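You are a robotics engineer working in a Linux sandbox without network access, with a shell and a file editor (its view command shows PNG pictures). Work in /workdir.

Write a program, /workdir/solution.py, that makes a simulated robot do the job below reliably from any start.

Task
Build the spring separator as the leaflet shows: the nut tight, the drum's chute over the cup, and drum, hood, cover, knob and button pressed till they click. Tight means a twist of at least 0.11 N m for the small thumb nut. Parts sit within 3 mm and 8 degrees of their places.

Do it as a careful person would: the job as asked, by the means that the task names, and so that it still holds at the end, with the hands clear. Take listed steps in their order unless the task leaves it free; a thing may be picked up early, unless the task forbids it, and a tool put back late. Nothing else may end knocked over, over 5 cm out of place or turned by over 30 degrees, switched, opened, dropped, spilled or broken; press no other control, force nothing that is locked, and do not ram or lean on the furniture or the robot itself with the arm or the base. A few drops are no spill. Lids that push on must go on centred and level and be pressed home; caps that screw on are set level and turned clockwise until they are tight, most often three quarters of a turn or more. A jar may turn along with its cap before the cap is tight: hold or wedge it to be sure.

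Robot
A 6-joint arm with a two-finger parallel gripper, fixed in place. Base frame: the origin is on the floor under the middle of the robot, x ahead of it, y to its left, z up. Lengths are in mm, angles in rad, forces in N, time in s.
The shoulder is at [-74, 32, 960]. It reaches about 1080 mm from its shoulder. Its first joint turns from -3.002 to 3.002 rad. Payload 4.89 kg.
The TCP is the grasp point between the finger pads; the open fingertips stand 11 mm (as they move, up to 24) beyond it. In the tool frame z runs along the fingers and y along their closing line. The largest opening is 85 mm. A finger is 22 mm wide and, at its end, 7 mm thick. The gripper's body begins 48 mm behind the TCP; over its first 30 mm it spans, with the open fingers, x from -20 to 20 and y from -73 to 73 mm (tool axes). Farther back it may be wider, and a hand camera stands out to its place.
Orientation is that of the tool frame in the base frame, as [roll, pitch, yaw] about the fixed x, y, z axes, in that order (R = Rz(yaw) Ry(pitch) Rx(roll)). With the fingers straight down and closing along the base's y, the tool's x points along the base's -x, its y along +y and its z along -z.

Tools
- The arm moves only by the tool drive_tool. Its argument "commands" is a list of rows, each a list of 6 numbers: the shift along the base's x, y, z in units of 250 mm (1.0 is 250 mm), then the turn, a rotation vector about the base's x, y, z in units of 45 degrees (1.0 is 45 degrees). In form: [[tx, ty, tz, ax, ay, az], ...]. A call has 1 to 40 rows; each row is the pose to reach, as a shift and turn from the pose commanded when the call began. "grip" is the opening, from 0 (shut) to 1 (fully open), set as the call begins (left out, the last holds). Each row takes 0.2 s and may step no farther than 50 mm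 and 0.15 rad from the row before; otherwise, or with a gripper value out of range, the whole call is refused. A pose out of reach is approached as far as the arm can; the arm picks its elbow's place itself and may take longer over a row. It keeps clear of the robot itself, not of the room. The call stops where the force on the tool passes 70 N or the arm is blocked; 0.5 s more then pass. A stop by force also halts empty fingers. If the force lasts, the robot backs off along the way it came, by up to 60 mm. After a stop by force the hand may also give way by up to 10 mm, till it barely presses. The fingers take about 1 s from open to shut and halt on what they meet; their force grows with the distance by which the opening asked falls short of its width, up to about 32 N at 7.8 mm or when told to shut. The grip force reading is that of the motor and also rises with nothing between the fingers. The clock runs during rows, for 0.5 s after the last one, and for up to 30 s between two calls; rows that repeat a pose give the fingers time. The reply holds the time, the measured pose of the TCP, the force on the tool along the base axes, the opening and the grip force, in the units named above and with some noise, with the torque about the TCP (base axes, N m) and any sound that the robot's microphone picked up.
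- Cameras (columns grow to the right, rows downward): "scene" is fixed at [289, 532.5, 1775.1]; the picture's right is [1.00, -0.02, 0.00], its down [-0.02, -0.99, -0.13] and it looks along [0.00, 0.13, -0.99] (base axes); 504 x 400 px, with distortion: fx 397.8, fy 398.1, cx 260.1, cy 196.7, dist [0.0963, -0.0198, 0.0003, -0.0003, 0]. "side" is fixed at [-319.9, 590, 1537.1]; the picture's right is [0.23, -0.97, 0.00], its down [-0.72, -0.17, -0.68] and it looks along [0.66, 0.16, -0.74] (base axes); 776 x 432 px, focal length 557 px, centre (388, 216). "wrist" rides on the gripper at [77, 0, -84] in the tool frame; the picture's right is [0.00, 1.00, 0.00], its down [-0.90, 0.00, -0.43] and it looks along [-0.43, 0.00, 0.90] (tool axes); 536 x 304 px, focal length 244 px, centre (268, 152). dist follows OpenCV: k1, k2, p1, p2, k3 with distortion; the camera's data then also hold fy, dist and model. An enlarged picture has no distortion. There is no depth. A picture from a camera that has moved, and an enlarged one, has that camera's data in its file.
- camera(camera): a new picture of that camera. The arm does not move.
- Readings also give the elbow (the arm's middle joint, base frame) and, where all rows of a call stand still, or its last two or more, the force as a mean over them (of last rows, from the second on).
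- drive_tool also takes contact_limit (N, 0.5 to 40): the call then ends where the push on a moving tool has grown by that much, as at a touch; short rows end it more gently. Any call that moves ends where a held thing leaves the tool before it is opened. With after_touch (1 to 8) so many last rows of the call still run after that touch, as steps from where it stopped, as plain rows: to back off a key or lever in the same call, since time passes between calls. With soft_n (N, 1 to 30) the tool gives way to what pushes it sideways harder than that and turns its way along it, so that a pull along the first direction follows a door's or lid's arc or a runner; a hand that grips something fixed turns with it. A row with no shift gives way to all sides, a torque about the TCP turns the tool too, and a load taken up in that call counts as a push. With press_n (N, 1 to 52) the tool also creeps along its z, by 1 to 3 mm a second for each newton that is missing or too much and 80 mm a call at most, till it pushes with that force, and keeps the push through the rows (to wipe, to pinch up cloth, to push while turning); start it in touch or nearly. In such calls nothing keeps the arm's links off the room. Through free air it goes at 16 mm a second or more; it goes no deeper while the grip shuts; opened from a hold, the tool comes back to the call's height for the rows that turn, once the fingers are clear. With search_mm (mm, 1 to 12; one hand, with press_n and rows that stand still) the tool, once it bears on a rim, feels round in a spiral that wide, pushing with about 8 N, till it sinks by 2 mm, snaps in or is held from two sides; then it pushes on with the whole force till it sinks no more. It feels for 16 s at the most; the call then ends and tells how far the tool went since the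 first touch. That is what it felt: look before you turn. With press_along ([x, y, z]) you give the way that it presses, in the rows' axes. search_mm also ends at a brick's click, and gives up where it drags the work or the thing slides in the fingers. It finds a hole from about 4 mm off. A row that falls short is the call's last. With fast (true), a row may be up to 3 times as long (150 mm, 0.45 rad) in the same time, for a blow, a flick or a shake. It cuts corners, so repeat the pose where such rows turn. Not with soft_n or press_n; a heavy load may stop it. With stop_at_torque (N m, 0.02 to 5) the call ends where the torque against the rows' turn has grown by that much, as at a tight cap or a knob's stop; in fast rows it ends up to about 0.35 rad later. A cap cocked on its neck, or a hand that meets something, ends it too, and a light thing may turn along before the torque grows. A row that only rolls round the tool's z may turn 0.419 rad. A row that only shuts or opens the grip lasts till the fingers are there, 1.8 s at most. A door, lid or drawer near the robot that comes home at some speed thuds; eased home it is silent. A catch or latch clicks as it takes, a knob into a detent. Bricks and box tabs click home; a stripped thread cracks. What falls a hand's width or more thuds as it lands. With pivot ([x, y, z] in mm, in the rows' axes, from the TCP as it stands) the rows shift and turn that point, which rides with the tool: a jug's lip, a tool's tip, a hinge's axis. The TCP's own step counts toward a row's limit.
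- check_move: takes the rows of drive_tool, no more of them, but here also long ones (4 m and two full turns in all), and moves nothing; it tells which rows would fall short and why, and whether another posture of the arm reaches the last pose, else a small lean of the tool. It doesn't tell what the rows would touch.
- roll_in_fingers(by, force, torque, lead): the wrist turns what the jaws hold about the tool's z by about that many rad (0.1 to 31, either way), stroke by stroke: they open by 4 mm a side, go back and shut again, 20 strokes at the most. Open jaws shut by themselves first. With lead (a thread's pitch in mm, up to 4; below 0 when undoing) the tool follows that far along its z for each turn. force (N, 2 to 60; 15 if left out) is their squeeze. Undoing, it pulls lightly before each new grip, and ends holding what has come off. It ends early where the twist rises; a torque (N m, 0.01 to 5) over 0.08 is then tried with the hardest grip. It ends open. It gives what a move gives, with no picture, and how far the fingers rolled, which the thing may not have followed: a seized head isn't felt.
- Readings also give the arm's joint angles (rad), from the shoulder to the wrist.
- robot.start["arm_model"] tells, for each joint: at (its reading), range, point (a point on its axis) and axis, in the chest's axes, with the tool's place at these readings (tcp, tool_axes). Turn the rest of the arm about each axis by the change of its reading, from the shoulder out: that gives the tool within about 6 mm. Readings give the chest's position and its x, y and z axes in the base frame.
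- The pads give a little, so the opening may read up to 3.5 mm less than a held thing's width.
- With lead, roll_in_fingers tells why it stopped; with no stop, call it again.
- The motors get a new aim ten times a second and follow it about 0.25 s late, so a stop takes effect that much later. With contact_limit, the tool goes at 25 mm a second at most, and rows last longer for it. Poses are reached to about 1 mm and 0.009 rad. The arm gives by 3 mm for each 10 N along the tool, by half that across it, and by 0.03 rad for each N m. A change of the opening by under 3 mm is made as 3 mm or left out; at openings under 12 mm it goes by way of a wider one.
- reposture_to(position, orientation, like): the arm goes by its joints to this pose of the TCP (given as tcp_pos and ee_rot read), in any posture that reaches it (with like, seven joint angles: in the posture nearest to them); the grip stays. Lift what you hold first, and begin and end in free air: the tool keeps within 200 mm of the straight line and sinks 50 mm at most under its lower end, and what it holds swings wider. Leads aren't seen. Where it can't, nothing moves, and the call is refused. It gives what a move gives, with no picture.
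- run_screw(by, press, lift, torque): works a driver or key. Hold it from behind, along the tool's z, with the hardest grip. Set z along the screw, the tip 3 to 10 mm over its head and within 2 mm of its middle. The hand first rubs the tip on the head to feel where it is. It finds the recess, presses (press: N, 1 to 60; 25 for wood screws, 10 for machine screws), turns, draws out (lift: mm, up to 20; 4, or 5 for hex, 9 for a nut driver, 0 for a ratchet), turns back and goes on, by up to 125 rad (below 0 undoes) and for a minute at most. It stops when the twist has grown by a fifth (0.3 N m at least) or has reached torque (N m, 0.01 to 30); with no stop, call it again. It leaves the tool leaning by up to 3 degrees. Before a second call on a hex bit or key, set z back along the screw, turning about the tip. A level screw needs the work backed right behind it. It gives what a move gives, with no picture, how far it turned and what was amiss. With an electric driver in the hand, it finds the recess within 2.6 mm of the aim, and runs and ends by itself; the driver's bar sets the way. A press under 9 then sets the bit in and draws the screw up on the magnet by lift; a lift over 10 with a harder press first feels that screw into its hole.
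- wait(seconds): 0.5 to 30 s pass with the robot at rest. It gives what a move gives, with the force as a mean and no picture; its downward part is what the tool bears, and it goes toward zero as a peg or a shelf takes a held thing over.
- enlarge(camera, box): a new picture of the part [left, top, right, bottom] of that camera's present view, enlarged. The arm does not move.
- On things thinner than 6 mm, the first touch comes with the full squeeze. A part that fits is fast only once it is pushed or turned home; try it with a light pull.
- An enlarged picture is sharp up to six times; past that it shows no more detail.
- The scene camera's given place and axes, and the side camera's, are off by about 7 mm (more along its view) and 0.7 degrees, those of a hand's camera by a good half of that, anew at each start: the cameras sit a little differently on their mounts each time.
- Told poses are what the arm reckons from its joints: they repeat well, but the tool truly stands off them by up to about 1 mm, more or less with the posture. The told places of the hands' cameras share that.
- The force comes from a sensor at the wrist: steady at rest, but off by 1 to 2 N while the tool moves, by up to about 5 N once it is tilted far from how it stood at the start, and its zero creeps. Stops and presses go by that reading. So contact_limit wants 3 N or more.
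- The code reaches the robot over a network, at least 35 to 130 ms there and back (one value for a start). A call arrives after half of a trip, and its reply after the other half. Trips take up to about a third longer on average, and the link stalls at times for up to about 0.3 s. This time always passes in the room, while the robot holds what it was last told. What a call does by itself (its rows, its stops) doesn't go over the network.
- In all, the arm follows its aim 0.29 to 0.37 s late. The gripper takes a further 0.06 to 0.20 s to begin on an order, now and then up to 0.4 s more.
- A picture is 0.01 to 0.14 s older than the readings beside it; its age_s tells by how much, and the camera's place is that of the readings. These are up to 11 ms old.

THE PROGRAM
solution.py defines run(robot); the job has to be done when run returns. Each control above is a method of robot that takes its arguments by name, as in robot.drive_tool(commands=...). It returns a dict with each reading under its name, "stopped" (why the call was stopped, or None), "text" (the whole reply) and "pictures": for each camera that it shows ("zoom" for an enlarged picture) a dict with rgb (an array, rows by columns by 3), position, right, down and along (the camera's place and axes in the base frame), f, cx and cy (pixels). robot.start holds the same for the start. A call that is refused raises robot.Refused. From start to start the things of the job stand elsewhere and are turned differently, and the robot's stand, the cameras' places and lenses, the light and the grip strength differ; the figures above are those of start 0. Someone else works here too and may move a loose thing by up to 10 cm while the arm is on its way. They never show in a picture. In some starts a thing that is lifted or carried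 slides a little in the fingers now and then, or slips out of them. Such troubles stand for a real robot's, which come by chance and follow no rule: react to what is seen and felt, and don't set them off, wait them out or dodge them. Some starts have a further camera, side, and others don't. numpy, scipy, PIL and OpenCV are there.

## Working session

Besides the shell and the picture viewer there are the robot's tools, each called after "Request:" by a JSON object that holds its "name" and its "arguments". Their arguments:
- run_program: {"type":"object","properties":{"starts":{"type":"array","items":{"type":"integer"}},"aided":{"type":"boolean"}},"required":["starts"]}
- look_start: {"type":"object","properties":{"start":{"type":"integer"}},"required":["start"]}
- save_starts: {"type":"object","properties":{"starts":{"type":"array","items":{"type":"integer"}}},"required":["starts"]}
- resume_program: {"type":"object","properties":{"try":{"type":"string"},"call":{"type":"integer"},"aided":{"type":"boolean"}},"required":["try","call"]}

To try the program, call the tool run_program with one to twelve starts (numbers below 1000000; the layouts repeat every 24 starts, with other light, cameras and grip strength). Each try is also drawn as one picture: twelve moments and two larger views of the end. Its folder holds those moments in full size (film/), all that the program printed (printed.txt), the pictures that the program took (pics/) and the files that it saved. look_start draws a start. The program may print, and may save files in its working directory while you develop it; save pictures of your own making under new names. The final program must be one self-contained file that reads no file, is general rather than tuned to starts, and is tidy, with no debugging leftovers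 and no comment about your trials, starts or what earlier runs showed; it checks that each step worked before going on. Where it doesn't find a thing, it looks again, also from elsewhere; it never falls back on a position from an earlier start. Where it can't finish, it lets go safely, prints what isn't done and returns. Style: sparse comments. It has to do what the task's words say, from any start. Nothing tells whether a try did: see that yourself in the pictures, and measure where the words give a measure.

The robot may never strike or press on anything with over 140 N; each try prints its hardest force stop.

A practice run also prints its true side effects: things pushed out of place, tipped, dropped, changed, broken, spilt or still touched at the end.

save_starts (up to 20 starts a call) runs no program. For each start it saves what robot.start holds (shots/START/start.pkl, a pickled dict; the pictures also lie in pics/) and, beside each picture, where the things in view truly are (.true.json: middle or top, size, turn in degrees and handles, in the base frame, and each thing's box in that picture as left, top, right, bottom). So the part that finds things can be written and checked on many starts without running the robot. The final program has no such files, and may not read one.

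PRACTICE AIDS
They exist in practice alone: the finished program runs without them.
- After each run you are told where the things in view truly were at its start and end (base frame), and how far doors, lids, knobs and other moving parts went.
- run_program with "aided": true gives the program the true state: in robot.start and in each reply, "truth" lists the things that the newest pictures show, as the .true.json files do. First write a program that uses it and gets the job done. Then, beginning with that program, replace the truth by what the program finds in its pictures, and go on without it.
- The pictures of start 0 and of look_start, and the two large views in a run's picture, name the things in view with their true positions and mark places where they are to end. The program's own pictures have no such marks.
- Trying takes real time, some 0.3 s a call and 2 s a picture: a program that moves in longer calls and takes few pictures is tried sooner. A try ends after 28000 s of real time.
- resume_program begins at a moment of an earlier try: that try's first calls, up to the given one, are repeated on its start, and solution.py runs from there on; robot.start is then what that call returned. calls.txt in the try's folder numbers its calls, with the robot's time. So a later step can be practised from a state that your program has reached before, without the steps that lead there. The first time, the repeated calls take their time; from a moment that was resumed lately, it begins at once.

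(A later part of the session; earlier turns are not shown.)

View /workdir/pics/v.png

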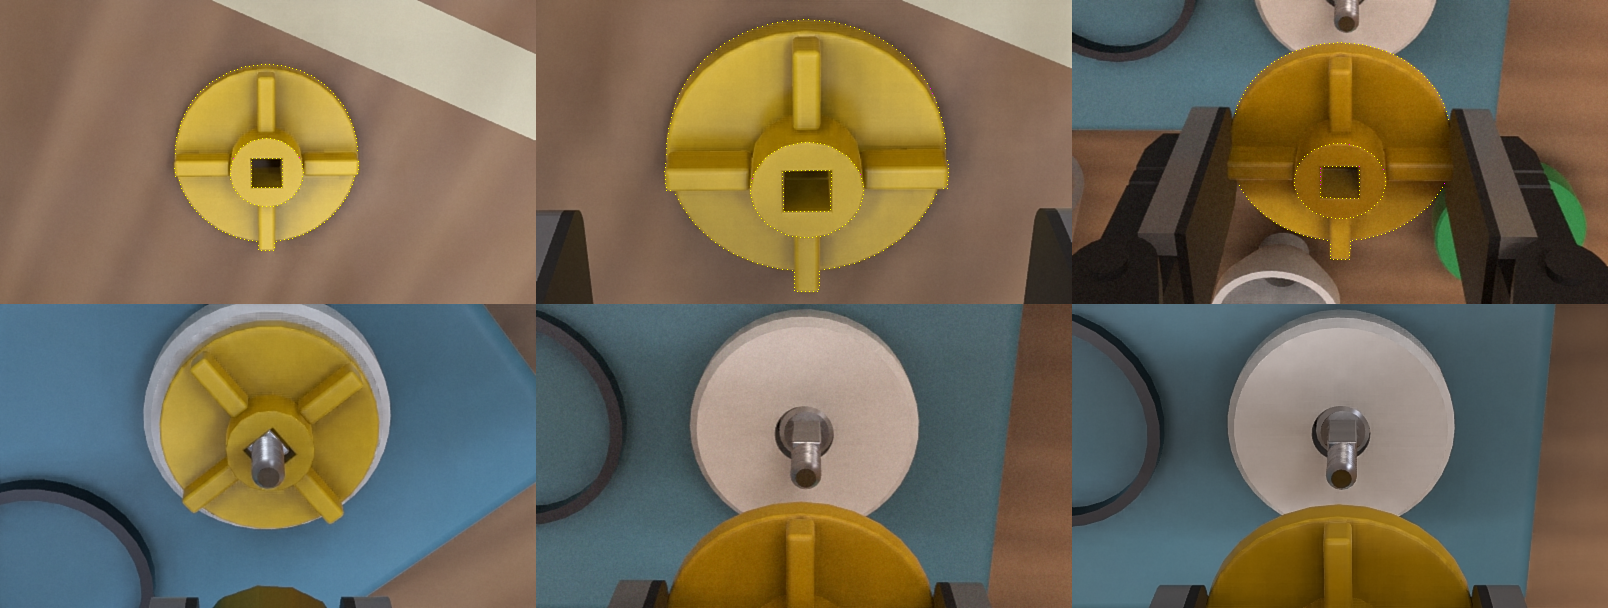

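```bash
cd /workdir && ls && wc -l src/*.py dev/*.py && cat mk.sh && cat src/a_geom.py
```

```text
dev
mk.sh
pics
runs
shots
solution.py
src
start0
  198 src/a_geom.py
  227 src/b_vision.py
  202 src/c_arm.py
   90 src/d_room.py
  522 src/f_job.py
   26 dev/aided.py
   37 dev/e2.py
   25 dev/e3.py
   46 dev/e4.py
   70 dev/efit.py
   14 dev/g2.py
   29 dev/g3.py
   44 dev/g4.py
   16 dev/g5.py
   17 dev/g6.py
   47 dev/geo0.py
   29 dev/geo1.py
   58 dev/hook.py
   62 dev/lib.py
   44 dev/mini.py
   18 dev/mont.py
   17 dev/show.py
   16 dev/stat.py
    8 dev/t_cal.py
   17 dev/t_conv.py
   14 dev/t_kin.py
   10 dev/t_start.py
   17 dev/t_z.py
   10 dev/v1.py
   15 dev/v2.py
 1945 total
#!/bin/bash
cd /workdir; cat src/*.py "$@" > solution.py && python -c "import solution"
"""Builds the spring separator: finds each part, fits its outline, places it and checks it."""
import cv2
import numpy as np
from scipy.spatial.transform import Rotation

X, Y, Z = np.eye(3)
PI = np.pi


class Trouble(Exception):
    """A step did not work; it may be tried again."""


class Lost(Trouble):
    """The part is no longer in the fingers."""


# ---------------------------------------------------------------- poses

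def unit(v):
    return v / np.maximum(np.linalg.norm(v, axis=-1, keepdims=True), 1e-9)


def wrap(a, period=2 * PI):
    return (a + period / 2) % period - period / 2


def turn(v):
    return Rotation.from_rotvec(v).as_matrix()


def turn_between(a, b):
    axis = np.cross(a, b)
    return turn(unit(axis) * np.arctan2(np.linalg.norm(axis), a @ b))


def pose(p=(0, 0, 0), R=np.eye(3)):
    T = np.eye(4)
    T[:3, :3], T[:3, 3] = R, p
    return T


def inverse(T):
    return pose(-T[:3, :3].T @ T[:3, 3], T[:3, :3].T)


def apply(T, points):
    return np.asarray(points, float) @ T[:3, :3].T + T[:3, 3]


def shifted(T, by):
    return pose(T[:3, 3] + by, T[:3, :3])


def spin_between(A, B):
    return Rotation.from_matrix(B[:3, :3] @ A[:3, :3].T).as_rotvec()


def between(A, B, share):
    return pose(A[:3, 3] + (B[:3, 3] - A[:3, 3]) * share, turn(spin_between(A, B) * share) @ A[:3, :3])


def spun(T, angles):
    """The pose turned about the vertical through its origin."""
    return [pose(T[:3, 3], turn(Z * a) @ T[:3, :3]) for a in angles]


def is_upright(T):
    return T[2, 2] > .9


def heading(v):
    return np.arctan2(v[1], v[0])


def level(a):
    return np.array([np.cos(a), np.sin(a), 0.])


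def angle(a, b):
    return np.arccos(np.clip(a @ b, -1, 1))


def tool_axes(yaw, tilt=0.):
    """The camera's side faces yaw; with tilt > 0 the fingers point that way too."""
    return turn(Z * yaw) @ np.diag([1., -1, -1]) @ turn(Y * tilt)


def reach_out(width):
    """How far the fingertips stand beyond the TCP."""
    return np.interp(width, [0, 22, 34, 44, 52, 60, 68, 76, 85],
                     [24.3, 24.6, 24.2, 23.2, 22, 20.4, 18.2, 15.4, 11.6])


# ---------------------------------------------------------------- shapes (mm, origin under the middle)

def circle(r, z, x=0., y=0., n=48):
    a = np.arange(n) * 2 * PI / n
    return np.c_[x + r * np.cos(a), y + r * np.sin(a), np.full(n, float(z))]


def lathe(profile, x=0., y=0.):
    return np.vstack([circle(r, z, x, y) for r, z in profile])


def block(xs, ys, zs, bevel=0.):
    corners = np.array([[x, y, z] for x in xs for y in ys for z in zs], float)
    if not bevel:
        return corners
    inward = -np.sign(corners - corners.mean(0)) * bevel
    return np.vstack([corners + inward * k for k in [*(1 - np.eye(3)), np.full(3, .42)]])


def square(hx, hy, z, x=0., y=0.):
    return np.array([[x - hx, y - hy, z], [x + hx, y - hy, z], [x + hx, y + hy, z], [x - hx, y + hy, z]], float)


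class Shape:
    """Convex solids, whose outlines are seen, and edge loops with the side they face (None: outward)."""

    def __init__(self, solids, loops=(), clear=(), apart=False):
        self.solids, self.loops, self.clear, self.apart = solids, loops, clear, apart
        self.points = np.vstack([*solids, *clear])
        low, high = self.points.min(0), self.points.max(0)
        self.height = high[2]
        self.middle = Z * (low[2] + high[2]) / 2
        self.span = 2 * np.linalg.norm(self.points - self.middle, axis=1).max()


SPINDLE, CUP_RING, HOLDER = (-62., 5.), (6.1, 5.1), (78.4, 18.15)
RUN_PIN, SPEED_PIN = (28.2, -43.), (78.4, -42.05)
WELLS = [(78.4, 1.85), (78.4, 34.45)]
DECK = 41.6


def on_deck(profile, at):
    return lathe([(r, DECK + z) for r, z in profile], *at)


PIN = [(3, 0), (3, 8.4), (2, 9.4)]
BASE = Shape(
    [block((-110, 110), (-60, 60), (1.5, DECK), 2.4),
     on_deck([(26.1, 0), (26.1, 4.7)], CUP_RING),
     block((61.55, 95.25), (-14.85, 51.15), (DECK, DECK + 13.3)),
     on_deck(PIN, RUN_PIN), on_deck(PIN, SPEED_PIN),
     on_deck([(6, 0), (6, 9.1), (5, 10.1)], SPINDLE),
     block((-64.95, -59.05), (2.05, 7.95), (DECK + 10, DECK + 23.6)),
     on_deck([(3, 23.6), (3, 34.7), (2, 35.7)], SPINDLE)],
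    [(circle(23.2, DECK + 4.7, *CUP_RING), Z), (circle(2, DECK + 35.7, *SPINDLE), Z),
     *[(circle(2, DECK + 9.4, *pin), Z) for pin in (RUN_PIN, SPEED_PIN)],
     *[(circle(14.25, DECK + 13.3, *well), Z) for well in WELLS]],
    apart=True)


def round_shape(profiles, tops=(), bottoms=()):
    return Shape([lathe(p) for p in profiles],
                 [(circle(r, z), Z) for r, z in tops] + [(circle(r, z), -Z) for r, z in bottoms])


CHUTE = apply(pose((32.3, 0, 60), turn(Y * .36)), block((0, 21.7), (-10.2, 10.2), (-8, 0)))

SHAPES = {
    'disc': round_shape([[(25.55, 0), (25.55, 8.4), (23.9, 10.05)]], [(6.5, 10.05)], [(7, 0)]),
    'rotor': Shape([lathe([(21.6, 0), (21.6, 4.5)]), lathe([(8.25, 4.5), (8.25, 14)]),
                    block((-21.2, 21.2), (-1.85, 1.85), (4.5, 10.9)),
                    block((-1.85, 1.85), (-21.2, 21.2), (4.5, 10.9))],
                   [(square(3.55, 3.55, 14), Z), (circle(8.25, 14), Z), (square(3.55, 3.55, 0), -Z)]),
    'nut': round_shape([[(10.7, 3.7), (11.3, 4.3), (11.3, 13.3), (10.7, 13.9)], [(7.2, 0), (7.2, 3.7)]],
                       [(3.25, 13.9)], [(3.25, 0), (7, 0)]),
    'battery': round_shape([[(13, 0), (13, 46.8), (12, 47.8)], [(3.3, 47.8), (3.3, 50)]], [(12, 47.8)]),
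    'button': round_shape([[(8.5, 0), (8.5, 13.1), (7, 14.6)]], [(7, 14.6)], [(3.2, 0)]),
    'knob': round_shape([[(11, 0), (11, 16.15), (9.52, 17.6)]], [(9.52, 17.6)], [(3.2, 0)]),
    'cover': Shape([block((-21, 21), (-37, 37), (0, 54), .8)],
                   [(square(20.6, 36.6, 54), Z), (square(17.8, 33.8, 0), -Z)]),
    'cup': round_shape([[(22.05, .8), (22.05, 35), (21.2, 35.9)]], [(19.1, 35.9)]),
    'drum': Shape([CHUTE], [(circle(r, z), side) for r in (26.4, 29.6) for z, side in ((0, -Z), (72.2, Z))],
                  [lathe([(29.6, 0), (29.6, 72.2)])]),
    'ring': round_shape([[(29.55, 8), (29.55, 17.1), (28.55, 18.1)], [(24.6, 0), (25.6, 1), (25.6, 8)]],
                        [(20.45, 18.1)], [(20.45, 0)]),
    'hood': round_shape([[(29.55, 8), (29.55, 19.1), (28.55, 20.1)], [(18.8, 0), (19.8, 1), (19.8, 8)]],
                        [(11.65, 20.1)], [(11.65, 0), (19, 0)]),
    'hopper': round_shape([[(15.8, 12), (25.05, 27.3), (25.05, 36.6)], [(11.1, 0), (11.1, 12)]],
                          [(21.95, 36.6), (25.05, 36.6)], [(8, 0), (11, 0)]),
}


def pad(width, side):
    a = np.linspace(0, PI / 2, 6)
    tip = reach_out(width)
    edge = [(k * (6.15 + 4.75 * np.cos(b)), tip - 4.75 * (1 - np.sin(b))) for k in (-1, 1) for b in a]
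    edge += [(10.9, tip - 38), (-10.9, tip - 38)]
    return np.array([(x, side * (width / 2 + y), z) for x, z in edge for y in (0, 6.55)])


def finger_back(width, side):
    tip, half = reach_out(width), width / 2
    return np.vstack([block((-9, 9), (side * (half + 6), side * (half + 14)), (tip - 30, tip - 5)),
                      block((-18, 18), (side * half, side * (half + 32)), (tip - 60, tip - 42))])
```

```bash
cd /workdir && cat src/b_vision.py
```

```text
# ---------------------------------------------------------------- pictures and outline fitting

class View:
    """One picture with its camera's pose (columns: right, down, along)."""

    def __init__(self, picture, T=None):
        self.rgb = np.ascontiguousarray(picture['rgb'])
        self.f = picture['f']
        self.centre = np.array([picture['cx'], picture['cy']]) - .5
        self.size = np.array(self.rgb.shape[1::-1])
        axes = np.stack([picture[k] for k in ('right', 'down', 'along')], 1)
        self.told = pose(picture['position'], Rotation.from_matrix(axes).as_matrix())
        self.T = self.told if T is None else T
        if np.any(picture.get('dist', 0)):
            K = np.array([[self.f, 0, self.centre[0]], [0, picture.get('fy', self.f), self.centre[1]], [0, 0, 1]])
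            plain = K.copy()
            plain[1, 1] = self.f
            self.rgb = cv2.undistort(self.rgb, K, np.asarray(picture['dist'], float), None, plain)
        lab = cv2.cvtColor(self.rgb.astype(np.float32) / 255, cv2.COLOR_RGB2Lab)
        self.lab = cv2.GaussianBlur(lab * np.float32([1, 1.4, 1.4]), (0, 0), .8)
        self.hand = []

    @property
    def eye(self):
        return self.T[:3, 3]

    def project(self, points):
        q = (points - self.eye) @ self.T[:3, :3]
        return q[..., :2] / np.maximum(q[..., 2:], 1.) * self.f + self.centre

    def scale(self, point):
        return self.f / max((point - self.eye) @ self.T[:3, 2], 1.)

    def holds(self, uv, border=3):
        return np.all((uv > border) & (uv < self.size - 1 - border), axis=-1)

    def pull(self, points, normals):
        """How far each point moves along its normal in the picture, per mm in the room."""
        q = (points - self.eye) @ self.T[:3, :3]
        g = np.c_[normals, -(normals * q[:, :2]).sum(1) / q[:, 2]] * (self.f / q[:, 2:])
        return g @ self.T[:3, :3].T

    def contrast(self, uv, normals, reach, step=.5):
        """The edge strength along each normal, from -reach to reach px."""
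        s = np.arange(-reach - 1, reach + 1 + step / 2, step)
        along = np.c_[-normals[:, 1], normals[:, 0]]
        at = uv[:, None] + normals[:, None] * s[None, :, None]
        colour = sum(sample(self.lab, at + k * along[:, None]) for k in (-1.5, 0, 1.5)) / 3
        n = int(round(1 / step))
        return s[n:-n], np.linalg.norm(colour[:, 2 * n:] - colour[:, :-2 * n], axis=2) / 2


def sample(image, uv):
    uv = np.float32(uv)
    flat = uv if uv.ndim == 3 else uv[None]
    out = cv2.remap(image, flat[..., 0], flat[..., 1], cv2.INTER_LINEAR, borderMode=cv2.BORDER_REPLICATE)
    return out if uv.ndim == 3 else out[0]


def hull_order(uv):
    return cv2.convexHull(np.float32(uv), returnPoints=False)[:, 0]


def depth_in(hull, uv):
    """How far inside a convex polygon the points lie, in px."""
    side = unit(np.roll(hull, -1, 0) - hull)
    return (side[:, 0] * (uv[:, 1:] - hull[:, 1]) - side[:, 1] * (uv[:, :1] - hull[:, 0])).min(1)


def trace(view, points, step):
    """Evenly spaced samples along a closed line: their places in the room and normals in the picture."""
    uv = view.project(points)
    side = np.roll(uv, -1, 0) - uv
    length = np.maximum(np.linalg.norm(side, axis=1), 1e-6)
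    ends = np.r_[0, np.cumsum(length)]
    s = np.arange(step / 2, ends[-1], max(step, ends[-1] / 160))
    i = np.searchsorted(ends, s, 'right') - 1
    t = ((s - ends[i]) / length[i])[:, None]
    return points[i] * (1 - t) + np.roll(points, -1, 0)[i] * t, side[i, ::-1] * [1, -1] / length[i, None]


def outline(view, shape, T, blockers=(), step=4.):
    """The shape's edges that the view should show."""
    solids = [apply(T, s) for s in [*shape.solids, *shape.clear]]
    rims = [s[hull_order(view.project(s))] for s in solids]
    hulls = [view.project(r) for r in rims[:len(shape.solids)]]
    points, normals = [], []
    for i, rim in enumerate(rims):
        p, n = trace(view, rim, step)
        uv, keep = view.project(p), np.ones(len(p), bool)
        for j, hull in enumerate(hulls):
            if j != i and not (shape.apart and j == 0):
                keep &= depth_in(hull, uv) < -1
        points.append(p[keep])
        normals.append(n[keep])
    for loop, side in shape.loops:
        loop = apply(T, loop)
        p, n = trace(view, loop, step)
        facing = unit(p - loop.mean(0)) if side is None else T[:3, :3] @ side
        keep = (unit(view.eye - p) * facing).sum(1) > .15
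        points.append(p[keep])
        normals.append(n[keep])
    points, normals = np.vstack(points), np.vstack(normals)
    uv = view.project(points)
    keep = view.holds(uv)
    for solid in [*blockers, *view.hand]:
        seen = view.project(solid)
        keep &= (depth_in(seen[hull_order(seen)], uv) < -2.5) | (points[:, 2] > solid[:, 2].max())
    return points[keep], normals[keep]


def find_edges(view, points, normals, reach):
    """Per sample, the offset in px of the clearest edge nearby, and whether there is one."""
    s, g = view.contrast(view.project(points), normals, reach + 1)
    peak = (g[:, 1:-1] >= g[:, :-2]) & (g[:, 1:-1] > g[:, 2:])
    worth = peak * np.sqrt(g[:, 1:-1]) * np.exp(-(s[1:-1] / reach) ** 2)
    j, i = worth.argmax(1) + 1, np.arange(len(points))
    a, b, c = g[i, j - 1], g[i, j], g[i, j + 1]
    fine = np.clip(.5 * (a - c) / np.minimum(a - 2 * b + c, -1e-6), -1, 1)
    return s[j] + fine * .5, (worth.max(1) > 0) & (b > .7)


def edge_terms(view, shape, T, blockers, reach):
    points, normals = outline(view, shape, T, blockers)
    if len(points) < 8:
        return np.zeros((0, 3)), np.zeros((0, 3)), np.zeros(0), np.zeros(0)
    offset, found = find_edges(view, points, normals, reach)
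    weight = found / (1 + (offset / max(reach / 3, .7)) ** 2)
    return points, view.pull(points, normals), offset, weight


def support(view, shape, T, blockers=(), within=1.6):
    """The share of the shape's edges that the picture bears out."""
    points, normals = outline(view, shape, T, blockers)
    if len(points) < 12:
        return 0.
    offset, found = find_edges(view, points, normals, 2 * within + 1)
    return float(np.mean(found & (abs(offset) < within)))


def slide_search(view, shape, T, ways, span, blockers=(), step=None):
    """The shift along two ways, within span mm, that lays the outline on the strongest edges."""
    points, normals = outline(view, shape, T, blockers)
    if len(points) < 12:
        return T, 0.
    scale = view.scale(points.mean(0))
    step = step or max(1.5 / scale, span / 25)
    grid = np.arange(-span, span + step / 2, step)
    shifts = np.stack(np.meshgrid(grid, grid), -1).reshape(-1, 2) @ np.array(ways)
    uv = view.project(points)
    small = max(1., step * scale / 1.5)
    lab = cv2.GaussianBlur(view.lab, (0, 0), .7 * small)
    at = view.project(points[None] + shifts[:, None]) if span * scale > 20 else \
        uv[None] + (view.project(points.mean(0) + shifts) - view.project(points.mean(0)))[:, None]
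    g = np.linalg.norm(sample(lab, at + normals * small) - sample(lab, at - normals * small), axis=2)
    score = (g / (g + 6) * view.holds(at)).mean(1)
    best = score.argmax()
    return shifted(T, shifts[best]), float(score[best])


def refine(views, shape, T, spread, frame=np.eye(3), blockers=(), reaches=(8, 5, 3, 2, 2)):
    """Fits a pose. spread: how far it may move (mm) and turn (rad) along the frame's axes."""
    spread = np.asarray(spread, float)
    moved = np.zeros(6)
    for reach in reaches:
        pivot = apply(T, shape.middle)
        A, b = np.eye(6), -moved
        for view in views:
            points, g, offset, weight = edge_terms(view, shape, T, blockers, reach)
            J = np.c_[g @ frame, np.cross(points - pivot, g) @ frame] * spread
            weight = weight * .15
            A, b = A + J.T @ (J * weight[:, None]), b + J.T @ (offset * weight)
        step = np.linalg.solve(A, b)
        moved += step
        step = step * spread
        T = pose(pivot + frame @ step[:3], turn(frame @ step[3:])) @ pose(-pivot) @ T
    return T


def locate_base(view, T, span, blockers=()):
    """Fits the base to one view, from a guess that may be off by span mm and a few degrees."""
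    found = [slide_search(view, BASE, S, [X, Y], span, blockers) for S in spun(T, np.radians([0, -2, 2, -4, 4]))]
    T = max(found, key=lambda pair: pair[1])[0]
    return refine([view], BASE, T, [5, 5, 8, 0, 0, .05], blockers=blockers, reaches=(12, 10, 8, 5, 3))


def fit_mount(views, tips, base):
    """Fits the hand camera's mount and the base's pose together. tips: a view of the open fingers."""
    mount, prior = Arm.MOUNT, np.array([4, 4, 4, .008, .008, .008, 20, 20, 20, .1])
    pads = Shape([pad(tips.width, side) for side in (-1, 1)])
    tips.hand = [apply(tips.tool, block(*span)) for side in (-1, 1) for span in
                 [((-12, 12), (side * 49.7, side * 70), (-30, 6)), ((-20, 20), (side * 40, side * 70), (-50, -16))]]
    tips.T = tips.tool @ mount
    seen = slide_search(tips, pads, tips.tool, [tips.T[:3, 0], tips.T[:3, 1]], 10, step=.4)[0]
    seen = refine([tips], pads, seen, [4, 4, 4, 0, 0, .005], tips.tool[:3, :3])
    marks = [tips.project(apply(seen, pads.points[::6]))]
    mount = pose(-(inverse(tips.tool) @ seen)[:3, 3]) @ mount
    for view in views:
        view.T = view.tool @ mount
        base = locate_base(view, base, 25)
        marks.append(view.project(apply(base, BASE.solids[0])))
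    for reach in (0, 0, 6, 4, 3, 2, 2):
        off = inverse(Arm.MOUNT) @ mount
        A = np.diag(prior ** -2.)
        b = -np.r_[off[:3, 3], Rotation.from_matrix(off[:3, :3]).as_rotvec(), np.zeros(4)] / prior ** 2
        for view, uv in zip([tips, *views], marks):
            view.T = view.tool @ mount
            on_base = view is not tips
            if reach:
                shape, T = (BASE, base) if on_base else (pads, tips.tool)
                points, g, offset, weight = edge_terms(view, shape, T, (), reach)
            else:
                points = apply(base, BASE.solids[0]) if on_base else apply(tips.tool, pads.points[::6])
                offset = (uv - view.project(points)).ravel()
                normals, points = np.tile(np.eye(2), (len(points), 1)), np.repeat(points, 2, 0)
                g, weight = view.pull(points, normals), np.ones(len(points))
            R = view.T[:3, :3]
            J = np.c_[-g @ R, -np.cross(points - view.eye, g) @ R,
                      g * on_base, np.cross(points - base[:3, 3], g)[:, 2] * on_base]
            weight = weight * (.15 if on_base else .04)
            A, b = A + J.T @ (J * weight[:, None]), b + J.T @ (offset * weight)
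        step = np.linalg.solve(A, b)
        mount = mount @ pose(step[:3], turn(step[3:6]))
        base = pose(base[:3, 3] + step[6:9], turn(Z * step[9]) @ base[:3, :3])
    return mount, base, min(support(view, BASE, base) for view in views)
```

```bash
cd /workdir && cat src/c_arm.py src/d_room.py
```

```text
# ---------------------------------------------------------------- the arm

class Kinematics:
    """Closed-form kinematics of the arm in its elbow-up posture."""

    def __init__(self, start):
        model = start['arm_model']
        used = [0, 1, 3, 4, 5, 6]
        point = np.array(model['point'])[used]
        axis = np.array(model['axis'])[used]
        self.range = np.array(model['range'])[used]
        self.origin = point[0] + np.array(start['chest position'])

        def across(a, b):
            return np.linalg.norm(np.cross(b - a, axis[1]))
        self.upper, self.fore = across(point[1], point[2]), across(point[2], point[3])
        self.side = (point[4] - point[0]) @ axis[1]
        self.fore_side = (point[3] - point[0]) @ axis[1]
        self.link = abs((point[5] - point[4]) @ axis[4])
        self.hand = abs((np.array(model['tcp']) - point[4]) @ axis[5])

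    def joints(self, T):
        """Joint angles for poses, and the reach that is left over (mm; below 0: out of reach)."""
        x, z = T[..., :3, 0], T[..., :3, 2]
        wrist = T[..., :3, 3] - self.hand * z - self.origin
        far = np.maximum(np.hypot(wrist[..., 0], wrist[..., 1]), self.side + 1)
        q1 = np.arctan2(wrist[..., 1], wrist[..., 0]) - np.arcsin(self.side / far)
        out = np.stack([np.cos(q1), np.sin(q1), 0 * q1], -1)
        left = np.cross(Z, out)
        u = unit(np.cross(z, left))
        end = wrist - self.link * u
        r, h = (end * out).sum(-1), end[..., 2]
        d = np.hypot(r, h)
        q3 = np.arccos(np.clip((d * d - self.upper ** 2 - self.fore ** 2) / (2 * self.upper * self.fore), -1, 1))
        q2 = np.arctan2(r, h) - np.arctan2(self.fore * np.sin(q3), self.upper + self.fore * np.cos(q3))
        q4 = q2 + q3 + np.arctan2(u[..., 2], (u * out).sum(-1))
        q5 = np.arccos(np.clip((z * left).sum(-1), -1, 1))
        q6 = np.arctan2((x * np.cross(u, z)).sum(-1), -(x * u).sum(-1))
        q = np.stack([q1, q2, q3, q4, q5, q6], -1)
        within = np.all((q > self.range[:, 0] + .06) & (q < self.range[:, 1] - .06), -1) & (np.sin(q5) > .35)
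        spare = self.upper + self.fore - d
        return q, np.where(within | (spare < 2), spare, -50.)

    def chain(self, q):
        """The tool's pose and the centres of elbow and wrist joints."""
        out = level(q[0])
        left = np.cross(Z, out)
        pitch = q[3] - q[1] - q[2]
        u = out * np.cos(pitch) + Z * np.sin(pitch)
        elbow = self.origin + self.fore_side * left + self.upper * (out * np.sin(q[1]) + Z * np.cos(q[1]))
        first = elbow + self.fore * (out * np.sin(q[1] + q[2]) + Z * np.cos(q[1] + q[2]))
        second = first + (self.side - self.fore_side) * left
        third = second + self.link * u
        z = left * np.cos(q[4]) + np.cross(left, u) * np.sin(q[4])
        x = -u * np.cos(q[5]) + np.cross(u, z) * np.sin(q[5])
        return pose(third + self.hand * z, np.stack([x, np.cross(z, x), z], 1)), (elbow, first, second, third)

    def balls(self, T):
        """Balls (x, y, z, radius) that cover forearm and wrist."""
        _, (elbow, first, second, third) = self.chain(self.joints(T)[0])
        left, u = unit(second - first), unit(third - second)
        centres = [elbow + (first - elbow) * t for t in np.linspace(0, 1, 8)]
        centres += [first - 25 * left, (first + second) / 2, second, second - 25 * u, (second + third) / 2, third]
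        return np.c_[centres, np.full(len(centres), 54.)]


def hand_balls(width):
    """Balls (x, y, z, radius) that cover fingers, gripper and camera, in the tool frame."""
    tip, half = reach_out(width), width / 2
    balls = []
    for s in (-1, 1):
        balls += [(x, s * (half + 3.3), tip - d, 3.5) for x in (-7.5, -2.5, 2.5, 7.5) for d in (3.5, 9, 15, 22, 29, 35)]
        balls += [(x, s * (half + 9.5), tip - d, 5) for x in (-4, 4) for d in (10, 17, 24, 32)]
        knuckle = np.array([0, s * (half + 21), tip - 50])
        top = np.array([0, s * np.interp(width, [0, 44, 85], [54, 61, 63]), np.interp(width, [0, 85], [-65, -88])])
        balls += [(*(knuckle + (top - knuckle) * t + X * x), 12) for t in (0, .33, .67, 1) for x in (-6, 6)]
        balls += [(x, s * (half + 7), tip - 48, 9) for x in (-11, 0, 11)]
        balls += [(0, s * 22, -76, 25)]
    balls += [(0, 0, -z, 42) for z in (112, 135, 160, 185, 210)]
    balls += [(-40, 0, -z, 21) for z in (98, 112)] + [(84, 0, -100, 24), (55, 0, -113, 14)]
    return np.array(balls)


def placed_balls(T, balls):
    return np.c_[apply(T, balls[:, :3]), balls[:, 3]]


class Arm:
    """Moves the tool and keeps track of the commanded pose."""
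    MOUNT = pose((77.2, 0, -84.45), turn(-Y * np.radians(25.5)) @ turn(Z * PI / 2))

    def __init__(self, robot):
        self.robot = robot
        self.kin = Kinematics(robot.start)
        self.reading = robot.start
        self.aim, self.calm = self.tool, 1
        self.sounds = ''
        self.mount = self.MOUNT
        told = View(robot.start['pictures']['wrist']).told
        self.offsets = [(told @ inverse(self.MOUNT))[:3, 3] - self.tool[:3, 3]]
        self.lens = {name: View(picture) for name, picture in robot.start['pictures'].items()}

    @property
    def tool(self):
        return pose(self.reading['tcp_pos'], Rotation.from_euler('xyz', self.reading['ee_rot']).as_matrix())

    @property
    def width(self):
        return self.reading['gripper_width']

    @property
    def force(self):
        return np.array(self.reading.get('mean force', self.reading['contact_force']))

    def note(self, reading):
        self.reading = reading
        self.sounds += ' '.join(line for line in reading['text'].splitlines() if line.startswith('heard'))
        return reading['stopped']

    def follow(self, poses, **options):
        """Drives through the poses; returns why it stopped, or None."""
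        while poses:
            start, rows = self.aim, []
            for T in poses[:40]:
                spin = spin_between(start, T)
                if rows and np.linalg.norm(spin) > 2.6:
                    break
                rows.append([float(v) for v in np.r_[(T[:3, 3] - start[:3, 3]) / 250, spin / (PI / 4)]])
            stopped = self.note(self.robot.drive_tool(commands=rows, **options))
            aim, poses = poses[len(rows) - 1], poses[len(rows):]
            miss = np.linalg.norm(self.tool[:3, 3] - aim[:3, 3])
            # Rows count from the commanded pose, which can only be told from where the tool stands.
            self.calm = 0 if stopped or miss > 1.6 or 'press_n' in options else self.calm + 1
            self.aim = between(aim, self.tool, max(1 / max(self.calm, 1), .2))
            if stopped or (miss > (9 if poses else 20) and 'press_n' not in options):
                return stopped or 'the arm fell short'
        return None

    def press(self, force, rows=4, **options):
        return self.follow([self.aim] * rows, press_n=force, press_along=[0., 0., -1.], **options)

    def roll(self, **options):
        stopped = self.note(self.robot.roll_in_fingers(**options))
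        self.aim, self.calm = self.tool, 0
        return stopped

    def line(self, T, step=40., start=None):
        start = self.aim if start is None else start
        steps = np.linalg.norm(T[:3, 3] - start[:3, 3]) / step, np.linalg.norm(spin_between(start, T)) / .13, 1
        n = int(np.ceil(max(steps)))
        return [between(start, T, k / n) for k in range(1, n + 1)]

    def swing(self, start, T):
        """Poses along the straight way in joint space."""
        q0, q1 = self.kin.joints(start)[0], self.kin.joints(T)[0]
        fine = [self.kin.chain(q0 + (q1 - q0) * t)[0] for t in np.linspace(0, 1, 200)]
        poses, last = [], start
        for now, then in zip(fine[1:], fine[2:]):
            spin = np.arccos(np.clip((np.trace(then[:3, :3] @ last[:3, :3].T) - 1) / 2, -1, 1))
            if np.linalg.norm(then[:3, 3] - last[:3, 3]) > 40 or spin > .135:
                poses.append(now)
                last = now
        return poses + [T]

    def go(self, T, step=40., settle=1, **options):
        return self.follow(self.line(T, step) + [T] * settle, **options)

    def grip(self, width):
        return self.follow([self.aim], grip=float(np.clip(width / 85, 0, 1)))

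    def pause(self, seconds=.5):
        self.note(self.robot.wait(seconds=seconds))

    def look(self, points=None, camera='wrist', margin=1.25):
        """A picture, enlarged to frame the points."""
        lens = self.lens[camera]
        if camera == 'wrist':
            lens.T = self.tool @ self.mount
        box = None
        if points is not None:
            points = np.asarray(points, float).reshape(-1, 3)
            uv = np.clip(lens.project(points), 0, lens.size)
            low, high = uv.min(0), uv.max(0)
            share = max(((high - low) * margin / lens.size).max(), lens.scale(points.mean(0)) / 4.5)
            half = lens.size / 2 * np.clip(share, 1 / 6, 1)
            middle = np.clip((low + high) / 2, half, lens.size - half)
            box = [float(v) for v in np.clip(np.r_[middle - half, middle + half], 0, np.tile(lens.size, 2))]
        reply = self.robot.enlarge(camera=camera, box=box) if box else self.robot.camera(camera=camera)
        view = View(next(iter(reply['pictures'].values())))
        if camera != 'wrist':
            view.T = lens.T @ inverse(lens.told) @ view.told
            return view
        view.tool = view.told @ inverse(self.MOUNT)
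        if len(self.offsets) < 5:
            self.offsets.append(view.tool[:3, 3] - self.tool[:3, 3])
        view.tool = shifted(view.tool, -np.mean(self.offsets, 0))
        view.T = view.tool @ self.mount
        view.width = self.width
        view.hand = [apply(view.tool, solid(self.width, side)) for solid in (pad, finger_back) for side in (-1, 1)]
        return view


# ---------------------------------------------------------------- what is in the way

def prisms(shape, T):
    """Upright prisms (side normals, offsets, top) that hold the shape's solids."""
    flat = T[:3, 0] if abs(T[2, 2]) > .7 else T[:3, 2]
    normals = np.array([level(heading(flat) + k * PI / 8)[:2] for k in range(16)])
    solids = [apply(T, s) for s in [*shape.solids, *shape.clear]]
    return [(normals, (s[:, :2] @ normals.T).max(0), s[:, 2].max()) for s in solids]


class Chart:
    """A grid over the table."""

    def __init__(self, middle, half, cell):
        self.low, self.cell = np.asarray(middle[:2]) - half, cell
        axis = np.arange(0, 2 * half, cell)
        self.xy = np.stack(np.meshgrid(axis, axis), -1) + self.low

    def points(self, z):
        return np.concatenate([self.xy, np.full(self.xy.shape[:2] + (1,), z)], -1)

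    def index(self, points):
        return (np.asarray(points)[..., :2] - self.low) / self.cell

    def read(self, image, points):
        at = np.clip(np.round(self.index(points)).astype(int), 0, len(self.xy) - 1)
        return image[at[..., 1], at[..., 0]]


class Room:
    """The table, the base, the parts, the leaflet and other people's things."""
    CLUTTER_TOP = 50.

    def __init__(self):
        self.table = None
        self.base = None
        self.loose = {}
        self.built = {}
        self.boards = []
        self.chart = self.clutter = self.margin = None

    def things(self, skip=None):
        yield BASE, self.base
        for name, T in self.built.items():
            if name != skip:
                yield shape_of(name), self.base @ T
        for name, T in self.loose.items():
            if name != skip:
                yield shape_of(name), T

    def blockers(self, skip=None):
        return [apply(self.base @ T, s) for name, T in self.built.items() if name != skip
                for s in [*shape_of(name).solids, *shape_of(name).clear]]

    def hiding(self, view, name, T):
        """The solids that may stand between the camera and a part."""
        points = apply(T, shape_of(name).points)
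        middle, near = apply(T, shape_of(name).middle), []

        def away(solid, origin):
            return np.linalg.norm((solid - origin)[..., :2], axis=-1)
        for shape, P in self.things(name):
            for solid in (apply(P, s) for s in shape.solids):
                inside = away(solid, middle).max() < away(points, middle).max() + 1
                if not inside and away(solid, view.eye).min() < away(middle, view.eye):
                    near.append(solid)
        return near

    def gaps(self, balls, skip=None):
        """For sets of balls (..., n, 4): the least gap to known things, and to unknown ones."""
        xy, z, r = balls[..., :2], balls[..., 2], balls[..., 3]
        lowest = (z - r).min()
        under = (z - r - self.table).min(-1)
        beside = np.full(under.shape, 99.)
        for shape, T in self.things(skip):
            for normals, offsets, top in prisms(shape, T):
                if top > lowest - 30:
                    out, over = (xy @ normals.T - offsets).max(-1), z - top
                    gap = np.where((out > 0) & (over > 0), np.hypot(out, over), np.maximum(out, over)) - r
                    under = np.minimum(under, gap.min(-1))
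                    beside = np.minimum(beside, np.where(out > -r, gap, 99).min(-1))
        for board in self.boards:
            beside = np.minimum(beside, (board.gap(balls[..., :3]) - r).min(-1))
        unknown = np.full(under.shape, 99.)
        if self.chart is not None:
            out, over = self.chart.read(self.clutter, xy), np.maximum(z - self.table - self.CLUTTER_TOP, 0)
            unknown = (np.hypot(out, over) - r).min(-1)
        return np.minimum(under, beside), beside, unknown
```

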